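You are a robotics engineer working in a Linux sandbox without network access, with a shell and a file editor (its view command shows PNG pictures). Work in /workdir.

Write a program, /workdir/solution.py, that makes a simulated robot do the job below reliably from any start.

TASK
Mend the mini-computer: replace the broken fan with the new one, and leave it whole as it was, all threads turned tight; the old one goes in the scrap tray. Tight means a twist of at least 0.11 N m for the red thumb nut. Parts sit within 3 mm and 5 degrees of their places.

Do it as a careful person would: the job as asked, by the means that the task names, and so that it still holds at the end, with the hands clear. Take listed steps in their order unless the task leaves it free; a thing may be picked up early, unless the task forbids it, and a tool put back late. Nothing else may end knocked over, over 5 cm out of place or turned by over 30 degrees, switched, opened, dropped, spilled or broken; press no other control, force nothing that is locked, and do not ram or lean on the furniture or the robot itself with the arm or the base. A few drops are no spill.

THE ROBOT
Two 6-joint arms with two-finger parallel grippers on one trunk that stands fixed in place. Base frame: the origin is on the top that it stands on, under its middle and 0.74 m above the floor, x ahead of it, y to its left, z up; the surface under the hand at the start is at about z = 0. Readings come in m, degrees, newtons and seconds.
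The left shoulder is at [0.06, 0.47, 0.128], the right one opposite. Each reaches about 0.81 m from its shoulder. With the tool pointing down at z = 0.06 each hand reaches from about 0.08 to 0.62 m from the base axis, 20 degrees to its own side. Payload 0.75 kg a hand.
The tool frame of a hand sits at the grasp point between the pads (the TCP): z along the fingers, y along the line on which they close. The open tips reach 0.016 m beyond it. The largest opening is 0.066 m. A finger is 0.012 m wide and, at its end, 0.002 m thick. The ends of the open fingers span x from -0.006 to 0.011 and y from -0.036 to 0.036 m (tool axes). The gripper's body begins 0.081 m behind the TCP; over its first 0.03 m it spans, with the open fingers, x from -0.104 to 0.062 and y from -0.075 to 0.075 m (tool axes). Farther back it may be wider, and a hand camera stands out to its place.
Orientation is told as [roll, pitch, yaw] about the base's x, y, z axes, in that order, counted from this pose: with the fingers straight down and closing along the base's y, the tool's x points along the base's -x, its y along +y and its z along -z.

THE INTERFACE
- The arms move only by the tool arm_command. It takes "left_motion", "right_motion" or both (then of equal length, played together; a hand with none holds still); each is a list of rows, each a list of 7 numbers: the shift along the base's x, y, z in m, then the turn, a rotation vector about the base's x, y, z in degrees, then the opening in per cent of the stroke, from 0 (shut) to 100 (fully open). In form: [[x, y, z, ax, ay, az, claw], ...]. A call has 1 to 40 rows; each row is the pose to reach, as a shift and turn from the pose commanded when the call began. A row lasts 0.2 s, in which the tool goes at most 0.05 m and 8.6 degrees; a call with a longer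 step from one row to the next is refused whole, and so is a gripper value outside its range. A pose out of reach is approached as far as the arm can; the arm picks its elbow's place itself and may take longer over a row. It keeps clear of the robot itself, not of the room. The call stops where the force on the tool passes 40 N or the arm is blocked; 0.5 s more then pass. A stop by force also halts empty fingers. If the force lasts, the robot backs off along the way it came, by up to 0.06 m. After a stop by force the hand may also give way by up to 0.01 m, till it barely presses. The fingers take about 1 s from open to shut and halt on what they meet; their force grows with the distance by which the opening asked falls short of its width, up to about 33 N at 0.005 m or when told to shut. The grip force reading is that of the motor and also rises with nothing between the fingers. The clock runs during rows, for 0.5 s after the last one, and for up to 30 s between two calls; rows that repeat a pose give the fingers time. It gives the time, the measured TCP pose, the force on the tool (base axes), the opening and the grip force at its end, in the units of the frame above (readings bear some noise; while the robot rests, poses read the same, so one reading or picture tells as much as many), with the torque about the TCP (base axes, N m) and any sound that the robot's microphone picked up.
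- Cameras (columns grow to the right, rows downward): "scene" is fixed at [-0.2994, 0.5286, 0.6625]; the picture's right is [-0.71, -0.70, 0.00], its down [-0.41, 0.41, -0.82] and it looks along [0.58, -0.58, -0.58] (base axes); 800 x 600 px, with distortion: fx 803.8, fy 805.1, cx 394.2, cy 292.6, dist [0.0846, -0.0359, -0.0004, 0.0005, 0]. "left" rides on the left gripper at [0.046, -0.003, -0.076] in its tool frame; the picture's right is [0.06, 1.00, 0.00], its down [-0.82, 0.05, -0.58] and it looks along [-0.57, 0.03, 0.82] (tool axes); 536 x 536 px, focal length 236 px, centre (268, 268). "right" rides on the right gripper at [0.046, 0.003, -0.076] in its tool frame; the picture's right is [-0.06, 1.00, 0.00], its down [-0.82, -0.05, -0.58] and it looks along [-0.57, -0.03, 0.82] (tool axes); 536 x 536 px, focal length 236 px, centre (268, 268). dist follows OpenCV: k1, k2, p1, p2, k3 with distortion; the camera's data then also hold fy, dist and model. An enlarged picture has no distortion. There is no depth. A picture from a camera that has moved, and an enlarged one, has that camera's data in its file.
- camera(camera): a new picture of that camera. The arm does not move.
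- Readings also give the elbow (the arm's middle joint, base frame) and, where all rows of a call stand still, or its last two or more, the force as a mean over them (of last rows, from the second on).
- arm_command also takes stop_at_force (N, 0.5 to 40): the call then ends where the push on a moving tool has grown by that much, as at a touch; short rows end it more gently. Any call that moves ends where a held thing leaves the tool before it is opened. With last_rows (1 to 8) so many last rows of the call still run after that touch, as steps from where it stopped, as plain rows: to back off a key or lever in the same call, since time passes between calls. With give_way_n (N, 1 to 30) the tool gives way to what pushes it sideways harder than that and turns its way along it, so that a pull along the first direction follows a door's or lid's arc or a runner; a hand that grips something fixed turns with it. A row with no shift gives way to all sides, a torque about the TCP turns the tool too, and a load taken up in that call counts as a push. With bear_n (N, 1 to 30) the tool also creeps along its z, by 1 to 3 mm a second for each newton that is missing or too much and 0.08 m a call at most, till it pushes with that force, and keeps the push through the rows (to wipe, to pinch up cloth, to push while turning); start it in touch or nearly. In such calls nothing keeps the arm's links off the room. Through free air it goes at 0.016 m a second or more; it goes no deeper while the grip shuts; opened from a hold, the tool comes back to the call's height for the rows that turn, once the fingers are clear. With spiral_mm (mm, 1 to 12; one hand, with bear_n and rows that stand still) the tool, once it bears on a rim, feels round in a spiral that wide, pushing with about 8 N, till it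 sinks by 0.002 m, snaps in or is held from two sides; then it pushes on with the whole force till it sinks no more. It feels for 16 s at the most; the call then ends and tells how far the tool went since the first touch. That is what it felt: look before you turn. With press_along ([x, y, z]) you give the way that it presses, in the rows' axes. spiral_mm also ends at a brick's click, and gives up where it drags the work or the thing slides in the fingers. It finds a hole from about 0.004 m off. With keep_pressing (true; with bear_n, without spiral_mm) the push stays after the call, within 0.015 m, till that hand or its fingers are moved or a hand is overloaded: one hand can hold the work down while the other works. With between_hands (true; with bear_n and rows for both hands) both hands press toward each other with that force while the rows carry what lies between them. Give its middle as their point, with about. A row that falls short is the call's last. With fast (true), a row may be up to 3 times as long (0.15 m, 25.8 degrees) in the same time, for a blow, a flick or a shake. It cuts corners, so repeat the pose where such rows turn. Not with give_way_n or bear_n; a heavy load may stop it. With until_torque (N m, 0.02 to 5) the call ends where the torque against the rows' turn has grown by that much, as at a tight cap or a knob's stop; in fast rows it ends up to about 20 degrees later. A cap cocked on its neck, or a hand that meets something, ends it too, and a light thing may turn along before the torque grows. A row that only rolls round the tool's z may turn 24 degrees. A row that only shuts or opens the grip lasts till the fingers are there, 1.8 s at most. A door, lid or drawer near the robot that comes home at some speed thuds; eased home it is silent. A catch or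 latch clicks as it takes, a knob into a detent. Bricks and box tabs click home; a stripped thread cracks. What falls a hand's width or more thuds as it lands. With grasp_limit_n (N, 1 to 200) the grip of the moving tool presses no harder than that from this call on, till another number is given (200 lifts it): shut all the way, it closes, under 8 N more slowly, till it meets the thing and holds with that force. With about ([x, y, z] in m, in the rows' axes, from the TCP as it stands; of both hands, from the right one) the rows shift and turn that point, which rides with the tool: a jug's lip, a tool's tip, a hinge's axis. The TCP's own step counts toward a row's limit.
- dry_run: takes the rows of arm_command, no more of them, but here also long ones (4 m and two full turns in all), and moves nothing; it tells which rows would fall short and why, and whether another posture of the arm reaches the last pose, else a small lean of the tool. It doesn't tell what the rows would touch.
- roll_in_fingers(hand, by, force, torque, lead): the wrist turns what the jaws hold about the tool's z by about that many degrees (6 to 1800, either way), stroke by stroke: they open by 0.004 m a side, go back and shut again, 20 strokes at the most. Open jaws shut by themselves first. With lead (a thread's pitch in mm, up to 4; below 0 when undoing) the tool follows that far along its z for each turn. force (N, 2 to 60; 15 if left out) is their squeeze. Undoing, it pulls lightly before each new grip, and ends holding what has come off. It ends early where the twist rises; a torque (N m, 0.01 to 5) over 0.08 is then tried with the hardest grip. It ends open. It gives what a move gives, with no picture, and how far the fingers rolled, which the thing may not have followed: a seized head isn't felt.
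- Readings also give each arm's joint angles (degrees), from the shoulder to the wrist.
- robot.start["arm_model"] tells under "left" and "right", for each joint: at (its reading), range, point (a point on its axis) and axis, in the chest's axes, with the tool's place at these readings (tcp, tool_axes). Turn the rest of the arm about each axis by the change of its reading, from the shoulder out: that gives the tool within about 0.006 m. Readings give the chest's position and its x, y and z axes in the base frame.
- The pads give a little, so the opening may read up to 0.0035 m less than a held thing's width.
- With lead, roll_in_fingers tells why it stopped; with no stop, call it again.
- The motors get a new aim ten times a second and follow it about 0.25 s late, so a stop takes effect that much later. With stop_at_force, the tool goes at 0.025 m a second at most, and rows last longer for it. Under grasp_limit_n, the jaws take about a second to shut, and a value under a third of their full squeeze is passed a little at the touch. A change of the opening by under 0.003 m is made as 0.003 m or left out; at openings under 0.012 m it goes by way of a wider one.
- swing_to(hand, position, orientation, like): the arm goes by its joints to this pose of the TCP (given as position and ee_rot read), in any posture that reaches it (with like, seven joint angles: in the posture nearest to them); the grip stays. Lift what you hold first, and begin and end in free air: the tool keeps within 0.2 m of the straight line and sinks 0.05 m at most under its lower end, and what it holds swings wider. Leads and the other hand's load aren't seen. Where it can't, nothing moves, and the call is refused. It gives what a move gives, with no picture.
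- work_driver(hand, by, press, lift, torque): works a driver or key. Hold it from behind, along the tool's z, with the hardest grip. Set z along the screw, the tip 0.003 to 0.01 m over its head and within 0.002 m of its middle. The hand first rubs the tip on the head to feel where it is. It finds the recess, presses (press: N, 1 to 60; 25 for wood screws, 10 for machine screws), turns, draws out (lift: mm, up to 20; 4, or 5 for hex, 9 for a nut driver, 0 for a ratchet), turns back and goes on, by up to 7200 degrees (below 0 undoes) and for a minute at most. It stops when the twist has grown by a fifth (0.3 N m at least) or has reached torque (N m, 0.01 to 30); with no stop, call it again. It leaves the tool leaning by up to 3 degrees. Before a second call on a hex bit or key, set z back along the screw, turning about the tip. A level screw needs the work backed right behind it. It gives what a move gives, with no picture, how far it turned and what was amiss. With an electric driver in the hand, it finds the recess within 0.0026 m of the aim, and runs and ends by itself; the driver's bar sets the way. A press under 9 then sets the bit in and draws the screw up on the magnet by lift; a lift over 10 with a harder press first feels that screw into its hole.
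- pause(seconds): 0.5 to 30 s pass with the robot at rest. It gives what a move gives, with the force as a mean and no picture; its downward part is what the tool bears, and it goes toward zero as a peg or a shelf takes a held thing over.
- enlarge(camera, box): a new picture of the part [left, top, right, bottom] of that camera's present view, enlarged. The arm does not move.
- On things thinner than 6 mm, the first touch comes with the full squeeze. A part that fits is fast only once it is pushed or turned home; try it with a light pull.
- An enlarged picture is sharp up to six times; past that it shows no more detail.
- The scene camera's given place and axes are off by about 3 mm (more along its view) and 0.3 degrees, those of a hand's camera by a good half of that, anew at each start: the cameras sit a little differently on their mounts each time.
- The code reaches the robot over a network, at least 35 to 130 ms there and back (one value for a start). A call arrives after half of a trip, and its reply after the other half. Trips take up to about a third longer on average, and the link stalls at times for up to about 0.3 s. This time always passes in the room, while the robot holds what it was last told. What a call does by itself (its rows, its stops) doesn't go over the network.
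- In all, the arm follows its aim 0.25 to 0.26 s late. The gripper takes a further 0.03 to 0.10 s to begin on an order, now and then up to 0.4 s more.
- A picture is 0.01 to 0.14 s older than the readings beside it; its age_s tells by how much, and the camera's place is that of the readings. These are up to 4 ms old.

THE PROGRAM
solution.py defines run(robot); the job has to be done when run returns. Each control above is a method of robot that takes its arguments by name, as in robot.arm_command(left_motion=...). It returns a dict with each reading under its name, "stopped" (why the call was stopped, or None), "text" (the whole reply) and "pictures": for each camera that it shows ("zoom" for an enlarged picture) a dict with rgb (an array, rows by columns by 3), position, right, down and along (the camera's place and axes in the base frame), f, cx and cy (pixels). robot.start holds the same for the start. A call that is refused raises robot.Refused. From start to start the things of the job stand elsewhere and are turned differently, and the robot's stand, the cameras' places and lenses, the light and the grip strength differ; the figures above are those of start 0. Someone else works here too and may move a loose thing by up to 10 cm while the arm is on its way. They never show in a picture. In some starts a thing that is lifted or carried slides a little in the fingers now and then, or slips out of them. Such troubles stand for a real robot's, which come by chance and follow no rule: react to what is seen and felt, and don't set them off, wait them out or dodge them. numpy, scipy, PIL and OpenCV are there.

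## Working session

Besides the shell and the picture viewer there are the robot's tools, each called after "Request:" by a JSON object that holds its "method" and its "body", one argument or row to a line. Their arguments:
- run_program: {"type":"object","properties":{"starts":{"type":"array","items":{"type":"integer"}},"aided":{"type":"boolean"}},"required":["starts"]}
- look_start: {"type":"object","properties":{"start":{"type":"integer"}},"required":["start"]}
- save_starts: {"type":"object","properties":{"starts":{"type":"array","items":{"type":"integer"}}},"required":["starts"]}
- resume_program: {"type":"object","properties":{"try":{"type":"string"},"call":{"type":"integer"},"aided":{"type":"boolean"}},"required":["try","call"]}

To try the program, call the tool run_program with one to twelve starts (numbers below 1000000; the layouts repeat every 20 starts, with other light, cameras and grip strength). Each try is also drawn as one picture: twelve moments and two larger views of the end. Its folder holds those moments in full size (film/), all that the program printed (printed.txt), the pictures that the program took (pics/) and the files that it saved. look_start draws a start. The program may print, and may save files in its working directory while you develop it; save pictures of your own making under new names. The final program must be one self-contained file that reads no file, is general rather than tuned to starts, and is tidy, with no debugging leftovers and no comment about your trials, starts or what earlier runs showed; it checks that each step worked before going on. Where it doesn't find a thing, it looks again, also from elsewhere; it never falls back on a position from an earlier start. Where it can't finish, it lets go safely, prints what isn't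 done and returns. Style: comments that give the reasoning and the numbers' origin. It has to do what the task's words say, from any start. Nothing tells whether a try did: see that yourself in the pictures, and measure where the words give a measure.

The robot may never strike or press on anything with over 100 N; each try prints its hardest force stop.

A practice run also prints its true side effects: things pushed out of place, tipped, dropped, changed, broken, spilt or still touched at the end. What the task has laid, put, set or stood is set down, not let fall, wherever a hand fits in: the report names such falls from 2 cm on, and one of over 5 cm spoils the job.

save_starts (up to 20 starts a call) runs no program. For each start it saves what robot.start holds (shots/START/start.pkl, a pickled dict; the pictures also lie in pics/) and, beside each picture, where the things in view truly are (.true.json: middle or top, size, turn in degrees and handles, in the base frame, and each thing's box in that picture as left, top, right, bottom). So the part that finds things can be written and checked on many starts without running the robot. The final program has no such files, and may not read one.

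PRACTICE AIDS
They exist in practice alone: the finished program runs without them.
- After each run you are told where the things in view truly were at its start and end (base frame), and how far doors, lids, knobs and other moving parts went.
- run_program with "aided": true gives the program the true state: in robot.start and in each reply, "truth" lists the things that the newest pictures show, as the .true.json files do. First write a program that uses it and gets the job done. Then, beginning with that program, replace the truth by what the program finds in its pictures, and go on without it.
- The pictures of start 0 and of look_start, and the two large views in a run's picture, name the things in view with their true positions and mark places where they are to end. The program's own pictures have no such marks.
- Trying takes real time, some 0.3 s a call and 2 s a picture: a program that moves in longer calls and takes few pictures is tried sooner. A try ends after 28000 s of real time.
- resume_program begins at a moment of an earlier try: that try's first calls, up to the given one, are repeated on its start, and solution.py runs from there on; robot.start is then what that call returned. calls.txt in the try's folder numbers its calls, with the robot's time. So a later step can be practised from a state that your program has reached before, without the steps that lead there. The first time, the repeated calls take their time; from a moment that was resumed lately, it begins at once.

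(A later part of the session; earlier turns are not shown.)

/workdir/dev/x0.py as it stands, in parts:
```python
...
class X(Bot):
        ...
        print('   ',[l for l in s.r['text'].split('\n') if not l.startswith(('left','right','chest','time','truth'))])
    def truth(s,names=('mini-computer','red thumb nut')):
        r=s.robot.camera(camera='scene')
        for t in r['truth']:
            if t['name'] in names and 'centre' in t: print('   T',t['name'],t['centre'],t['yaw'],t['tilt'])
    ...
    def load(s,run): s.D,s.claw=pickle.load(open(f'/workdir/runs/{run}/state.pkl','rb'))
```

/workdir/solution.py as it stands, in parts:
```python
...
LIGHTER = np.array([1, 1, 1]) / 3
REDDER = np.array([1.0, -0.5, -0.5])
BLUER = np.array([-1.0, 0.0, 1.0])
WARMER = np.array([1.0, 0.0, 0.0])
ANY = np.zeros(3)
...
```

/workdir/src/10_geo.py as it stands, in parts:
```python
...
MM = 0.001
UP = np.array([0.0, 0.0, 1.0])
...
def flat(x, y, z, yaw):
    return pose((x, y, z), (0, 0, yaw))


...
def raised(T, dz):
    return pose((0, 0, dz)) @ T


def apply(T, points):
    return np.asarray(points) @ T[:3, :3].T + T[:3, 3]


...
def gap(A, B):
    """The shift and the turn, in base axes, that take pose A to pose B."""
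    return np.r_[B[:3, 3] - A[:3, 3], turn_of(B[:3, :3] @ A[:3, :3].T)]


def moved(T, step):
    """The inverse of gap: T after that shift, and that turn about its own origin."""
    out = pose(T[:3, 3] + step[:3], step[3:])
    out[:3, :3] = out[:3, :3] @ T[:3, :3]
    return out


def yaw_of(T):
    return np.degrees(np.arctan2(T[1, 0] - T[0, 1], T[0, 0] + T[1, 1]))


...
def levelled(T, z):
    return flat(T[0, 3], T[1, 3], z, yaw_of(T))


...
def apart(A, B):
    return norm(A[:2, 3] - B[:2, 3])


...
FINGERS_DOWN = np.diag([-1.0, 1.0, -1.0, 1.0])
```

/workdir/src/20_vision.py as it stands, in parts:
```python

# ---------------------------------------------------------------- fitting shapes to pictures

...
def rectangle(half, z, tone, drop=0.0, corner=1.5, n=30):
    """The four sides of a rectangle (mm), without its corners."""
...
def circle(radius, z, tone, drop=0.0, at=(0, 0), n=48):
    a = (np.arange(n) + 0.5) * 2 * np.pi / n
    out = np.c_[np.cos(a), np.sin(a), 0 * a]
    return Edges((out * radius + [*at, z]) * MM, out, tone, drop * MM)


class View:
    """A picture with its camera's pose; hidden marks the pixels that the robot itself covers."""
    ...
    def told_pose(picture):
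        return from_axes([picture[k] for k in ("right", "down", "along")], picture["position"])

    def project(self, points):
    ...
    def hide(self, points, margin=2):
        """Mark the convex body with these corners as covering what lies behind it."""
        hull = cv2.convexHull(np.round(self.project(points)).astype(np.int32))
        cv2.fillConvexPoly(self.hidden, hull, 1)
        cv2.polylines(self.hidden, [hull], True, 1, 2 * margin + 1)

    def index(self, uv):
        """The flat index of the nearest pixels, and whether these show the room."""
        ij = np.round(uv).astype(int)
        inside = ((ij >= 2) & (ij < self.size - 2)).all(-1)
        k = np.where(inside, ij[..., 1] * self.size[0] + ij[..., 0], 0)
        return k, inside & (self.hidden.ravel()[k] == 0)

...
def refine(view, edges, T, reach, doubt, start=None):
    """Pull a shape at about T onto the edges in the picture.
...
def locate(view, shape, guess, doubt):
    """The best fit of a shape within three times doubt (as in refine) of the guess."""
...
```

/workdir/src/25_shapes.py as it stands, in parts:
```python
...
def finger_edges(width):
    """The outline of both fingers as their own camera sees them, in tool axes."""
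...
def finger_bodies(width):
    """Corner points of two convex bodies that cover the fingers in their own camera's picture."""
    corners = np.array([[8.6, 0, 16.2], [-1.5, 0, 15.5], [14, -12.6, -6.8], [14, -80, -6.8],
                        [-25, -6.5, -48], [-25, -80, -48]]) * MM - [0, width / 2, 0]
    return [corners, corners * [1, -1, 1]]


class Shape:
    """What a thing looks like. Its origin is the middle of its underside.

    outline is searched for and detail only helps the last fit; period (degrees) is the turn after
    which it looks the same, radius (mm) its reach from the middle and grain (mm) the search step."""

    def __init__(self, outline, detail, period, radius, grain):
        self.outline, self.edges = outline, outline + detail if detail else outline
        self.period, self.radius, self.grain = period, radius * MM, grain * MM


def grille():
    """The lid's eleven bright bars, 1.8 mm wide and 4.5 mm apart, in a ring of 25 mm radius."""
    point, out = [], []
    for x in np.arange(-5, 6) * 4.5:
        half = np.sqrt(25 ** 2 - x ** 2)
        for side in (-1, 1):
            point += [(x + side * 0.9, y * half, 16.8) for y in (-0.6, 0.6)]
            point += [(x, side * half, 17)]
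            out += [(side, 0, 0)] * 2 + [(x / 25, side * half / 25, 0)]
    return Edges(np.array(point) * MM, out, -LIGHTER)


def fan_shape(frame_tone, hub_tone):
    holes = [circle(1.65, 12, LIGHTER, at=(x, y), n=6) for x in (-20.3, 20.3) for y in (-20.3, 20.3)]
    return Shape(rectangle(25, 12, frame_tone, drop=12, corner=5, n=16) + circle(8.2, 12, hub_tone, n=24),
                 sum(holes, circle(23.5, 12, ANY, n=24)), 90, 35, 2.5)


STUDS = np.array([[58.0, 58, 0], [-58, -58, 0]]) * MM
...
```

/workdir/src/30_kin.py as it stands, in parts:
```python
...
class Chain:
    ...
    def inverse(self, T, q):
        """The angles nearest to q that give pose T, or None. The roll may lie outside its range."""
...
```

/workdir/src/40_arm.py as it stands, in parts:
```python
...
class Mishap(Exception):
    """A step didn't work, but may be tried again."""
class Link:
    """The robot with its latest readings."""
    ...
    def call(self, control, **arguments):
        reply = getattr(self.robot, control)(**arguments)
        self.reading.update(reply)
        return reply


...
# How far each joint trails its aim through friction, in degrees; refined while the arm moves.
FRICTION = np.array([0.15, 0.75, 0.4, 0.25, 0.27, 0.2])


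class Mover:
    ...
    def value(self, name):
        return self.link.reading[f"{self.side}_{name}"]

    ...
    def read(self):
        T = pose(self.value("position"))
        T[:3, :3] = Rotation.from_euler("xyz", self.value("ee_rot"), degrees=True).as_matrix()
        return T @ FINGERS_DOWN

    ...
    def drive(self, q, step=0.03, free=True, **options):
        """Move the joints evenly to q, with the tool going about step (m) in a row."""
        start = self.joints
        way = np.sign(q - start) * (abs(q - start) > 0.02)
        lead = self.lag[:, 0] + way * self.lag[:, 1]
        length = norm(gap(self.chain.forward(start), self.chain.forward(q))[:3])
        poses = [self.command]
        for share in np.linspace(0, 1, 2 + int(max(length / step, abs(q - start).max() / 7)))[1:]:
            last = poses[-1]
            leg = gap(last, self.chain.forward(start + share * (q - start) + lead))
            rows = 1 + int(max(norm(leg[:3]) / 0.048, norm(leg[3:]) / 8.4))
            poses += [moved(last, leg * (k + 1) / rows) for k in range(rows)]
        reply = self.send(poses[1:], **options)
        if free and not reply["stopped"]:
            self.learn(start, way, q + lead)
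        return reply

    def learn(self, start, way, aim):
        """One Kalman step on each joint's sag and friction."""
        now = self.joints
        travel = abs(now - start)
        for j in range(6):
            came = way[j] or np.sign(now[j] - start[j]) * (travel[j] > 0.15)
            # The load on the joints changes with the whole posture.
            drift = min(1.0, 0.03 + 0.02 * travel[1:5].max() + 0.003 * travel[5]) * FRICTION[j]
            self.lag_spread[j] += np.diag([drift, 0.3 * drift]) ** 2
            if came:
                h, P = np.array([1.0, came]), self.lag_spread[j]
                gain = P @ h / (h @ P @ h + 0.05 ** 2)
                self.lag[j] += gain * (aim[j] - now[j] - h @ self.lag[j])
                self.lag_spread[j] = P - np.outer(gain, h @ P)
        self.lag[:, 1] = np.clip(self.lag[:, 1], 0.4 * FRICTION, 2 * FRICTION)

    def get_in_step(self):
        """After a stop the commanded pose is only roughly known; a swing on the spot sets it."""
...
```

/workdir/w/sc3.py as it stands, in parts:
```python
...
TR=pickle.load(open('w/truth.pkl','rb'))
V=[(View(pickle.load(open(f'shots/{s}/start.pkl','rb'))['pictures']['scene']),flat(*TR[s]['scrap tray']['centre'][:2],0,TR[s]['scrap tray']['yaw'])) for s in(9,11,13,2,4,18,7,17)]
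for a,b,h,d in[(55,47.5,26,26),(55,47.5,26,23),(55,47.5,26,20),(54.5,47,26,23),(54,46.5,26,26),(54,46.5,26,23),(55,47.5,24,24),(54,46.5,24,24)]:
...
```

View /workdir/w/o.png

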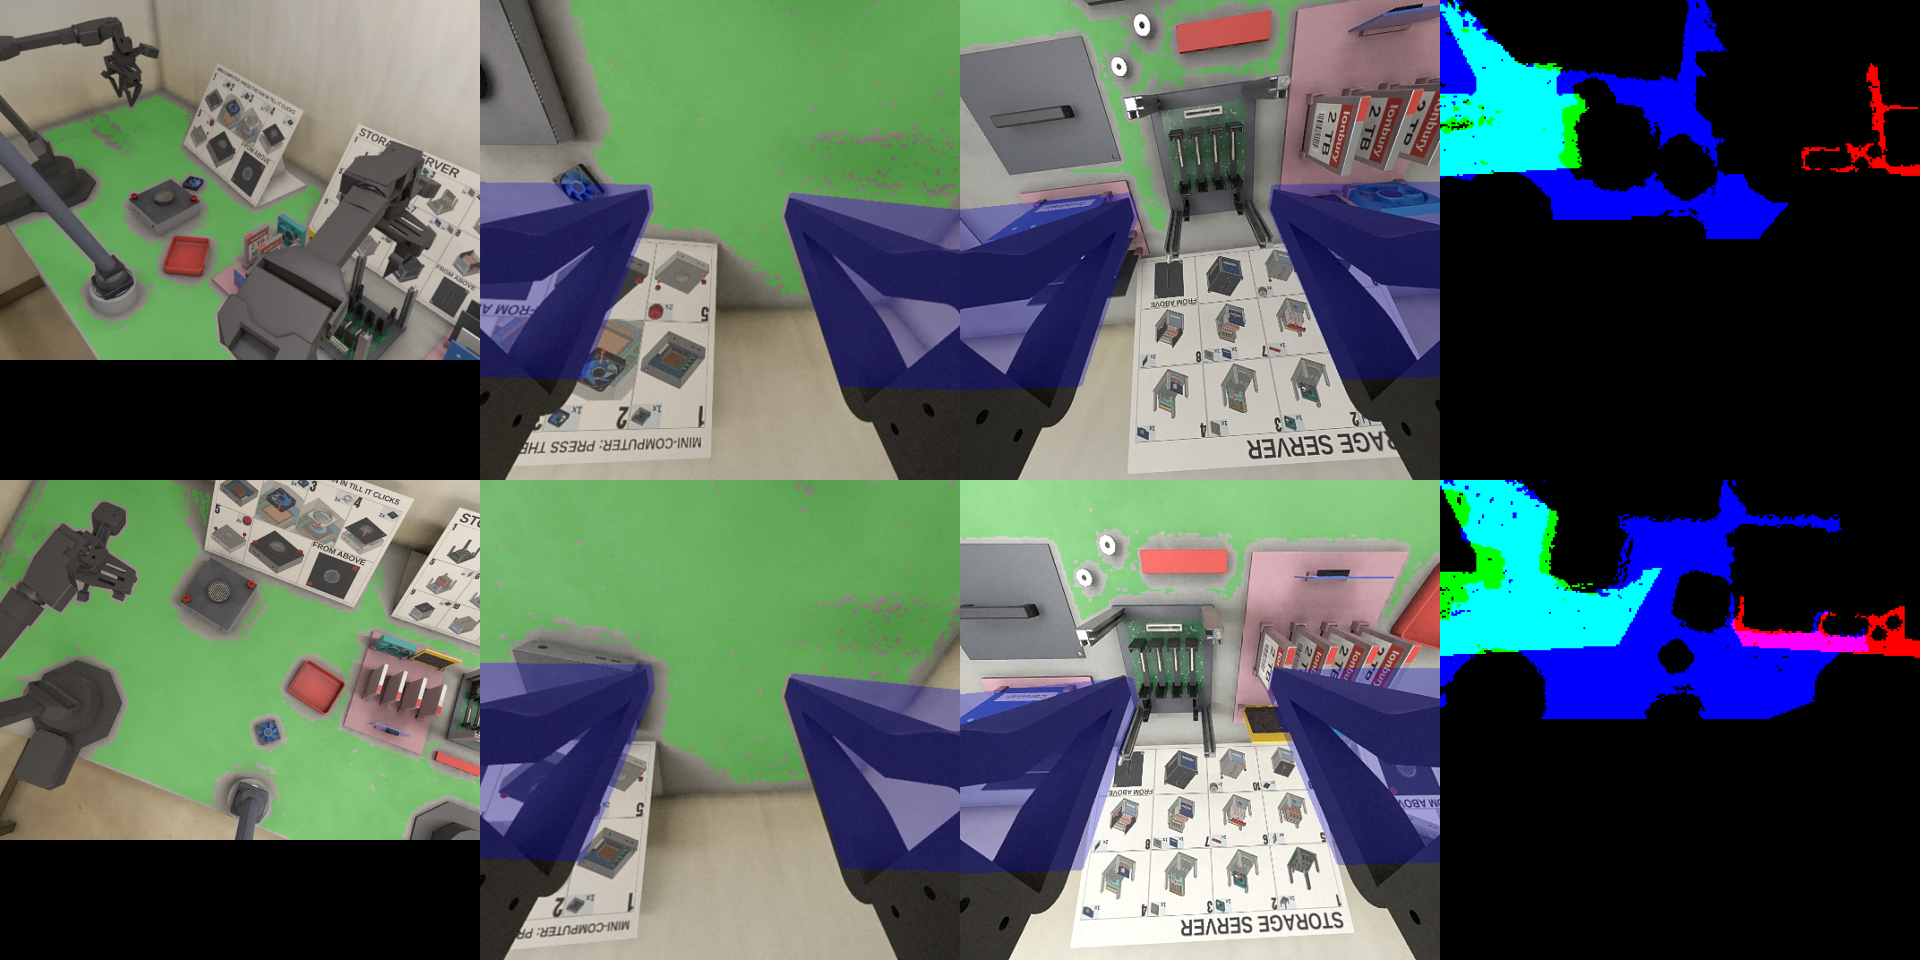

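```bash
cd /workdir; python3 - <<'E'
s=open('src/40_arm.py').read()
s=s.replace('''FRICTION = np.array([0.15, 0.75, 0.4, 0.25, 0.27, 0.2])
''','''FRICTION = np.array([0.15, 0.8, 0.4, 0.17, 0.17, 0.15])
# Any move also ends about 0.5 mm and 0.15 degrees off by chance; this is as much for each joint.
SCATTER = np.array([0.1, 0.14, 0.2, 0.16, 0.2, 0.15])
''')
s=s.replace("(abs(q - start) > 0.02)","(abs(q - start) > 0.3 * SCATTER)")
s=s.replace('''            drift = min(1.0, 0.03 + 0.02 * travel[1:5].max() + 0.003 * travel[5]) * FRICTION[j]
''','''            drift = min(1.0, 0.03 + 0.025 * travel[1:5].max() + 0.002 * travel[5]) * FRICTION[j]
''')
s=s.replace("np.diag([drift, 0.3 * drift]) ** 2","np.diag([drift + 0.01, 0.2 * drift]) ** 2")
s=s.replace("(h @ P @ h + 0.05 ** 2)","(h @ P @ h + SCATTER[j] ** 2)")
s=s.replace("0.4 * FRICTION, 2 * FRICTION","0.6 * FRICTION, 1.6 * FRICTION")
open('src/40_arm.py','w').write(s)
s=open('src/25_shapes.py').read()
a=s.index('class Shape');b=s.index('def grille')
s=s[:a]+'''class Shape:
    """What a thing looks like. Its origin is the middle of its underside.

    outline is searched for and detail only helps the last fit; period (degrees) is the turn after
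    which it looks the same, half and height (mm) give a box round it, and sure is the match from
    which a fit needs no second thought."""

    def __init__(self, outline, detail, period, half, height, sure):
        self.outline, self.edges = outline, outline + detail if detail else outline
        self.period, self.height, self.sure = period, height * MM, sure
        corners = np.array([[1, 1], [1, -1], [-1, -1], [-1, 1]]) * half
        if not period:
            corners = circle(half, 0, ANY, n=12).point[:, :2] / MM
        self.radius = norm(corners[0]) * MM
        self.body = np.array([[*c, z] for c in corners for z in (0, height)]) * MM
        self.grain = np.clip(self.radius / 14, 2 * MM, 4 * MM)


'''+s[b:]
s=s.replace("circle(23.5, 12, ANY, n=24)), 90, 35, 2.5)","circle(23.5, 12, ANY, n=24)), 90, 25, 12, 0.6)")
a=s.index('STUDS =')
s=s[:a]+'''STUDS = [(58, 58), (-58, -58)]
LID_SHAPE = Shape(rectangle(70, 3, LIGHTER - BLUER / 2, drop=3), grille(), 180, 70, 3, 0.75)
NUT_SHAPE = Shape(circle(8.6, 13.2, -REDDER, drop=13.2, n=40), circle(2.75, 14, WARMER, n=24),
                  0, 9, 14, 0.45)
# From afar only the nuts tell which of the lid's diagonals is which.
SHUT_SHAPE = Shape(sum((circle(8.6, 16.2, -REDDER, drop=13.2, at=stud, n=24) for stud in STUDS),
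                       LID_SHAPE.outline), None, 180, 70, 3, 0.75)
CASE_SHAPE = Shape(rectangle(67, 42, LIGHTER - BLUER / 4),
                   sum((circle(5, 42, -LIGHTER, at=stud, n=12) for stud in STUDS),
                       rectangle(70, 42, ANY, n=16) + rectangle(28, 27.5, BLUER, corner=3, n=8)),
                   180, 70, 59, 0.6)
DUCT_SHAPE = Shape(rectangle(27.5, 5.5, ANY, drop=5.5, n=16) + circle(21, 17, LIGHTER, n=32),
                   circle(23.7, 17, -LIGHTER, n=24), 90, 27.5, 17, 0.6)
NEW_FAN_SHAPE = fan_shape(LIGHTER, BLUER)
OLD_FAN_SHAPE = fan_shape(ANY, -LIGHTER)
TRAY_SHAPE = Shape(rectangle((54.5, 47), 26, -REDDER, drop=21.5, corner=12), None,
                   180, (55, 47.5), 26, 0.8)
STUD_SHAPE = Shape(circle(2.5, 7.2, -LIGHTER, drop=7.2, n=24), None, 0, 2.5, 8, 0.5)
'''
open('src/25_shapes.py','w').write(s)
E
cat > src/45_eye.py <<'E'


# The part of a hand camera's picture that holds the finger tips and what lies between them.
CLOSE_UP = [118, 30, 418, 330]
# With the fingers straight down an arm reaches 0.575 m from its shoulder, at 0.12 m height.
REACH = 0.562
# The roll joint ends at 175 degrees.
ROLL = 165


class Arm(Mover):
    """An arm that corrects its read pose by what its own camera sees.

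    The tool truly lies some millimetres and degrees from where it is read, by an error that
    changes little within one work place. Its sideways part cancels, because each thing is seen by
    the hand that takes it. Its height and tilt are measured on things that rest level."""

    def __init__(self, link, side):
        super().__init__(link, side)
        self.shoulder = pose(self.chain.point[0] * [1, 1, 0])
        self.home = flat(0.30, 0.9 * self.shoulder[1, 3], 0.25, 0) @ FINGERS_DOWN
        self.load, self.grip = None, np.eye(4)
        self.error = np.zeros(3)
        self.height_doubt, self.tilt_doubt, self.sighted_at = 4 * MM, 2.5, self.read
        # The camera sits a little differently on its mount each time; the fingers show how.
        picture = link.reading["pictures"][side]
        self.told_mount = inv(self.read) @ View.told_pose(picture)
        fingers = refine(View(picture, self.told_mount), finger_edges(self.value("grip_width")),
                         np.eye(4), 6 * MM, [2 * MM] * 3 + [0.2] * 3)
        self.mount = inv(fingers.pose) @ self.told_mount

    def error_axes(self, T):
        """Turns the error (height, tilt about and across the arm's line) into a step for moved."""
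        out = (T[:3, 3] - self.shoulder[:3, 3]) * [1, 1, 0] / apart(T, self.shoulder)
        return np.array([[*UP, 0, 0, 0], [0, 0, 0, *out], [0, 0, 0, *np.cross(UP, out)]]).T

    def corrected(self, T, sign=1):
        return moved(T, sign * self.error_axes(T) @ self.error)

    @property
    def tool(self):
        return self.corrected(self.read)

    def reaches(self, T, margin=0.0):
        return 0.2 < apart(T, self.shoulder) < REACH - margin

    def solve(self, T):
        """The joint angles for tool pose T, or None."""
        q = self.chain.inverse(self.corrected(T, -1), self.joints)
        return q if q is not None and abs(q[5]) < ROLL + 8 else None

    def go(self, T, **options):
        q = self.solve(T)
        if q is None:
            raise Mishap(f"a pose is out of the {self.side} arm's reach")
        return self.drive(q, **options)

    def send(self, poses, **options):
        reply = super().send(poses, **options)
        if self.load and self.value("grip_width") < self.load.width - 6 * MM:
            part, self.load = self.load, None
            part.lay(levelled(self.tool @ self.grip, 0))
            raise Missing(part, "slipped out of the fingers")
        if reply["stopped"] and "until_torque" not in options:
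            raise Mishap(f"the {self.side} arm was stopped ({reply['stopped']})")
        return reply

    def settle(self, T, tolerance, lever=0.03):
        """Go to T, anew till nothing within lever of the TCP is off sideways by over tolerance."""
        for _ in range(6):
            miss = gap(self.tool, T)
            sideways = np.hypot(norm(miss[:2]), np.radians(miss[5]) * lever)
            if sideways < tolerance and abs(miss[2]) < 1.5 * tolerance and norm(miss[3:]) < 1:
                break
            self.go(T, step=0.01)

    def view(self, close=False):
        """A picture from where the hand is, with the fingers marked as hiding the room."""
        reply = (self.link.call("enlarge", camera=self.side, box=CLOSE_UP) if close
                 else self.link.call("camera", camera=self.side))
        picture, = reply["pictures"].values()
        tool = self.corrected(View.told_pose(picture) @ inv(self.told_mount))
        view = View(picture, tool @ self.mount)
        for body in finger_bodies(self.value("grip_width")):
            view.hide(apply(tool, body))
        return view

    def doubt(self, T, shift, turn):
        """The doubt in a thing at T as this hand sees it. The error changes by about 1 mm and
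        0.3 degrees for each 50 mm that the hand has gone since it was measured."""
        way = norm(gap(self.sighted_at, self.read)[:3])
        tilt = np.hypot(self.tilt_doubt, 6 * way)
        height = norm([self.height_doubt, 0.02 * way, np.radians(tilt) * apart(T, self.read)])
        return np.array([shift, shift, height, tilt, tilt, turn])

    def level_by(self, view, fit, height):
        """Correct the arm's error and the view so that the fitted thing lies level at its height.
        Gives the thing's pose."""
        tool = view.pose @ inv(self.mount)
        step = np.r_[0, 0, 0, np.degrees(np.cross(fit.pose[:3, 2], UP))]
        step[2] = height - (moved(tool, step) @ inv(tool) @ fit.pose)[2, 3]
        self.error += step @ self.error_axes(tool)
        view.pose = moved(tool, step) @ self.mount
        spread = np.sqrt(np.diag(fit.spread))
        self.height_doubt, self.tilt_doubt = max(spread[2], 0.5 * MM), max(*spread[3:5], 0.3)
        self.sighted_at = self.read
        return levelled(moved(tool, step) @ inv(tool) @ fit.pose, height)

    def inspect_load(self, view):
        """Measure how the held part sits in the fingers, and mark it as hiding the room."""
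        tool, shape = view.pose @ inv(self.mount), self.load.shape
        # A part slides along the pads or pivots between them; across them it can't move.
        for slack in (1, 4):
            doubt = slack * np.array([MM, MM, MM, 0.7, 0.7, 0.7])
            fit = locate(view, shape, tool @ self.grip, doubt)
            if fit.match > shape.sure:
                break
        if fit.match < 0.7 * shape.sure:
            raise Mishap(f"the {self.load.name} sits badly in the fingers")
        self.grip = inv(tool) @ fit.pose
        view.hide(apply(fit.pose, shape.body))

    def lower(self, T, above, below):
        """Lower the tool in steps from above over T until it touches something, to below under T
        at the most. Gives how far over T it stands.

        The arm gives 1 mm for 2 to 4 N, so a touch shows as a growing force or as a shortfall."""
        idle = None
        for height in np.arange(above, -below - 3 * MM, -3 * MM):
            self.go(raised(T, height), free=False)
            over, push = self.tool[2, 3] - T[2, 3], self.value("ft_force")[2]
            idle = push if idle is None else idle
            if over - height > 3.5 * MM or (over - height > 1.5 * MM and push - idle > 4):
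                break
        return over
E
cat > src/50_bench.py <<'E'


# ---------------------------------------------------------------- the bench and what lies on it

class Missing(Mishap):
    """A thing isn't where it was thought to be."""

    def __init__(self, thing, what="isn't where it was"):
        super().__init__(f"the {thing.name} {what}")
        thing.lost = True


class Thing:
    """A thing that lies on the bench, or on another thing with which it then moves."""

    def __init__(self, name, shape):
        self.name, self.shape = name, shape
        self.on, self.local, self.lost = None, flat(0.3, 0, 0, 0), True

    @property
    def pose(self):
        return self.on.pose @ self.local if self.on else self.local

    def lay(self, local, on=None):
        self.local, self.on, self.lost = local, on, False

    def seen_at(self, T):
        if self.on:
            self.on.seen_at(T @ inv(self.local))
        else:
            self.lay(T)


class Part(Thing):
    """A thing that is taken: its width between the pads, the TCP's height over its underside,
    its seat in the case and how far over that it first meets the case (all in mm)."""

    def __init__(self, name, shape, width, hold, seat, entry):
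        super().__init__(name, shape)
        self.width, self.hold, self.entry = width * MM, hold * MM, entry * MM
        self.seat = pose(np.array(seat) * MM)
        self.hang = 0.0

    def grasp(self, yaw):
        """The tool's pose in the part's frame. The pads' middle is 2.5 mm from the TCP, but a nut
        has to sit on the roll axis."""
        ahead = 2.5 * MM if self.shape.period else 0.3 * MM
        return flat(0, 0, self.hold, yaw) @ FINGERS_DOWN @ pose((-ahead, 0, 0))


# The bench top in front of the robot, as a grid of cells.
CELL = 5 * MM
CELLS = np.mgrid[-20:125, -125:126, 0:1][..., 0].transpose(1, 2, 0) * CELL
# Points in the tool frame under the gripper's body, which stands out 0.104 m to one side,
# and under the open fingers, which spread as they rise.
BODY = np.array([[x, y, 0] for x in (-120, -100, -80) for y in (-50, -25, 0, 25, 50)]) * MM
FINGERS = np.array([[x, y, 0] for x in (-12, 0, 15) for y in (-60, -50, -40, 40, 50, 60)]) * MM


def at_cells(grid, points):
    i = np.round((points[..., :2] - CELLS[0, 0, :2]) / CELL).astype(int)
    return grid[np.clip(i[..., 0], 0, grid.shape[0] - 1), np.clip(i[..., 1], 0, grid.shape[1] - 1)]


def bare_cells(view):
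    """The cells that show as bare bench: the largest patch of the picture without any edge."""
    light = np.log(cv2.GaussianBlur(view.smooth, (0, 0), 1.2)).mean(-1)
    steep = np.hypot(*(cv2.Sobel(light, -1, *d) / 8 for d in ((1, 0), (0, 1))))
    even = cv2.erode(((steep < 0.016) & (view.hidden == 0)).astype(np.uint8), np.ones((3, 3)))
    k, seen = view.index(view.project(CELLS))
    patch = cv2.connectedComponents(even, connectivity=4)[1].ravel()[k] * seen
    return patch == 1 + np.bincount(patch.ravel(), minlength=2)[1:].argmax()


class Bench:
    """Where the things are, and where there is room."""

    def __init__(self, robot):
        self.link = Link(robot)
        self.arms = [Arm(self.link, side) for side in ("left", "right")]
        self.case, self.tray = Thing("case", CASE_SHAPE), Thing("scrap tray", TRAY_SHAPE)
        self.lid = Part("lid", LID_SHAPE, 56, 22.5, (0, 0, 42), 11)
        self.duct = Part("air duct", DUCT_SHAPE, 47.4, 24, (0, 0, 32), 4)
        self.old_fan = Part("broken fan", OLD_FAN_SHAPE, 50, 22, (0, 0, 24), 3.5)
        self.new_fan = Part("new fan", NEW_FAN_SHAPE, 50, 22, (0, 0, 24), 3.5)
        # A nut's seat is where it rests loose on its thread's start.
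        self.nuts = [Part("thumb nut", NUT_SHAPE, 17.5, 18.5, (*stud, 50), 3) for stud in STUDS]
        for part in (self.lid, self.duct, self.old_fan):
            part.lay(part.seat, self.case)
        for nut in self.nuts:
            nut.lay(raised(nut.seat, -THREAD), self.case)
        self.things = [self.case, self.tray, self.lid, self.duct, self.old_fan, self.new_fan, *self.nuts]
        self.bare = np.zeros(CELLS.shape[:2], bool)

    def landmark(self, thing):
        """The thing whose fit tells best where this one is."""
        if self.case in (thing, thing.on):
            return self.lid if self.lid.on else self.case
        return thing

    def footprints(self, margin, but=()):
        """The cells that the known things cover."""
        covered = np.zeros_like(self.bare)
        for thing in self.things:
            if not (thing.on or thing in but or any(arm.load is thing for arm in self.arms)):
                local = abs(apply(inv(thing.pose), CELLS))[..., :2]
                covered |= (local < abs(thing.shape.body[:, :2]).max(0) + margin).all(-1)
        return covered

    def scene(self):
        return View(self.link.call("camera", camera="scene")["pictures"]["scene"])

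    def survey(self):
        """With both hands out of the way, map the bare bench and find what is lost."""
        for arm in self.arms:
            self.go_home(arm)
        views = [self.scene()] + [arm.view() for arm in self.arms]
        bare = np.any([bare_cells(view) for view in views], axis=0).astype(np.uint8)
        self.bare = cv2.morphologyEx(bare, cv2.MORPH_CLOSE, np.ones((3, 3))) > 0
        for thing in self.things:
            if thing.lost:
                self.find(thing, views[0])

    def find(self, thing, scene):
        """Search the whole work area in the scene picture, then from each hand at several places."""
        mark = self.landmark(thing)
        shut = mark is self.lid and all(nut.on for nut in self.nuts)
        shape, middle = SHUT_SHAPE if shut else mark.shape, flat(0.28, 0.06, mark.pose[2, 3], yaw_of(mark.pose))
        fit = locate(scene, shape, middle, [0.12, 0.12, 3 * MM, 0.4, 0.4, 90])
        for x, y in ((0.25, 0.2), (0.38, 0.25), (0.2, 0.05), (0.2, -0.1), (0.36, -0.16)):
            if fit.match > 0.9 * shape.sure and fit.shown > 0.6:
                break
            arm, above = self.arms[y < 0], flat(x, y, 0.18, 0) @ FINGERS_DOWN
            self.travel(arm, above)
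            under = levelled(above, middle[2, 3])
            fit = locate(arm.view(), shape, under, arm.doubt(under, 0.07, 90))
            self.go_home(arm)
        if fit.match < 0.9 * shape.sure or fit.shown < 0.6:
            raise Missing(thing, "is nowhere to be seen")
        mark.seen_at(levelled(fit.pose, middle[2, 3]))
        thing.lost = False

    def look(self, arm, thing, shift=2 * MM, view=None):
        """Correct a thing's pose, and the arm's error, by a picture from where the hand is."""
        mark = self.landmark(thing)
        if view is None:
            view = arm.view()
            if arm.load:
                arm.inspect_load(view)
        # A small thing's own fit is too poor in tilt, so a large one nearby has to give it.
        small = mark.shape.radius < 0.05
        if small and arm.doubt(mark.pose, 0, 0)[3] > 1:
            for large in (self.landmark(self.case), self.tray):
                fit = locate(view, large.shape, large.pose, arm.doubt(large.pose, 8 * MM, 3))
                if fit.match > large.shape.sure and fit.shown > 0.6:
                    arm.level_by(view, fit, large.pose[2, 3])
                    arm.height_doubt = 2 * MM
                    break
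        # If it isn't at its place, someone may have moved it by up to 0.1 m.
        fits = []
        for shift, turn in ((shift, 2 + 300 * shift), (0.04, 90)):
            doubt = arm.doubt(mark.pose, shift, turn)
            doubt[3:5] *= 0.1 if small else 1
            fits.append(locate(view, mark.shape, mark.pose, doubt))
            if fits[-1].match > mark.shape.sure:
                break
        fit = max(fits, key=lambda f: f.match * min(f.shown, 0.4))
        if fit.match < 0.75 * mark.shape.sure or fit.shown < 0.2:
            raise Missing(mark.on or mark)
        tilt_doubt = arm.doubt(mark.pose, 0, 0)[3]
        mark.seen_at(arm.level_by(view, fit, mark.pose[2, 3]))
        if small:
            arm.tilt_doubt = tilt_doubt
        return view

    def awkwardness(self, arm, T):
        """How much a tool pose crowds the things round it and the end of the roll joint."""
        q = arm.solve(T)
        if q is None or abs(q[5]) > ROLL - 5:
            return np.inf
        taken = ~self.bare | self.footprints(0)
        strange = ~self.bare & ~self.footprints(0.03)
        by_trunk = np.clip(0.07 - norm(apply(T, BODY)[:, :2], axis=1).min(), 0, None) / 0.01
        return (0.3 * (q[5] / ROLL) ** 2 + at_cells(strange, apply(T, BODY)).mean() + by_trunk
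                + 3 * at_cells(taken, apply(T, FINGERS)).mean() * (T[2, 3] < 0.035))

    def room(self, but=()):
        """Each cell's distance from the nearest one that isn't free."""
        free = (self.bare | self.footprints(0.025) & ~self.footprints(0.025, but)) & ~self.footprints(0, but)
        return cv2.distanceTransform(np.pad(free, 1).astype(np.uint8), cv2.DIST_L2, 5)[1:-1, 1:-1] * CELL

    def spot(self, part, arms):
        """A free place for a part, near it and within reach of all these arms."""
        spare = self.room([part]) - max(part.shape.radius + 0.012, 0.04)
        cost = norm(CELLS - part.pose[:3, 3] * [1, 1, 0], axis=-1) - 3 * np.minimum(spare, 0.03)
        cost[(spare < 0) | (norm(CELLS, axis=-1) < 0.15)] = np.inf
        for arm in self.arms:
            distance = norm(CELLS - arm.shoulder[:3, 3], axis=-1)
            if arm in arms:
                cost += 3 * np.maximum(distance - 0.48, 0)
                cost[(distance < 0.24) | (distance > REACH - 0.012)] = np.inf
            else:
                # What both arms reach stays free for handing things over.
                cost += 2 * np.maximum(REACH + part.shape.radius + 0.04 - distance, 0) * (arm is self.arms[1])
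        if cost.min() == np.inf:
            raise Mishap(f"there is no room for the {part.name}")
        return flat(*CELLS.reshape(-1, 3)[cost.argmin()], yaw_of(part.pose))

    def travel(self, arm, T):
        """Take the tool to T over the things on the way, but no higher than they call for."""
        here, under = arm.tool, arm.load.hold + arm.load.hang if arm.load else 0.016
        way, top = T[:2, 3] - here[:2, 3], 0.0
        for thing in self.things:
            offset = thing.pose[:2, 3] - here[:2, 3]
            nearest = np.clip(offset @ way / max(way @ way, 1e-9), 0, 1) * way
            beside = 0.04 + (arm.load.shape.radius if arm.load else 0.04)
            if thing is not arm.load and norm(offset - nearest) < thing.shape.radius + beside:
                top = max(top, thing.pose[2, 3] + thing.shape.height)
        low = top + 0.014 + under
        if norm(way) > 0.015 or norm(gap(here, T)[3:]) > 10:
            if here[2, 3] < low:
                arm.go(raised(here, low - here[2, 3]))
            arm.get_in_step()
            if max(here[2, 3], T[2, 3]) > 0.2:
                # The way from and to home leads over tall things that aren't part of the job.
                end = here if T[2, 3] > 0.2 else T
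                inward = (arm.shoulder[:3, 3] - end[:3, 3]) * max(1 - 0.48 / apart(end, arm.shoulder), 0)
                arm.go(pose([*inward[:2], 0.19 - end[2, 3]]) @ end)
            if T[2, 3] < low:
                arm.go(raised(T, low - T[2, 3]))
        arm.go(T)

    def go_home(self, arm):
        if norm(gap(arm.tool, arm.home)[:3]) > 0.03:
            self.travel(arm, arm.home)
E
sed -i 's/^STUDS = \[(58, 58), (-58, -58)\]/STUDS = [(58, 58), (-58, -58)]\n# A nut rises by this much, in turns of 0.8 mm, before it is off its thread.\nTHREAD, PITCH = 5 * MM, 0.8 * MM/' src/25_shapes.py
```

```text
(no output)
```

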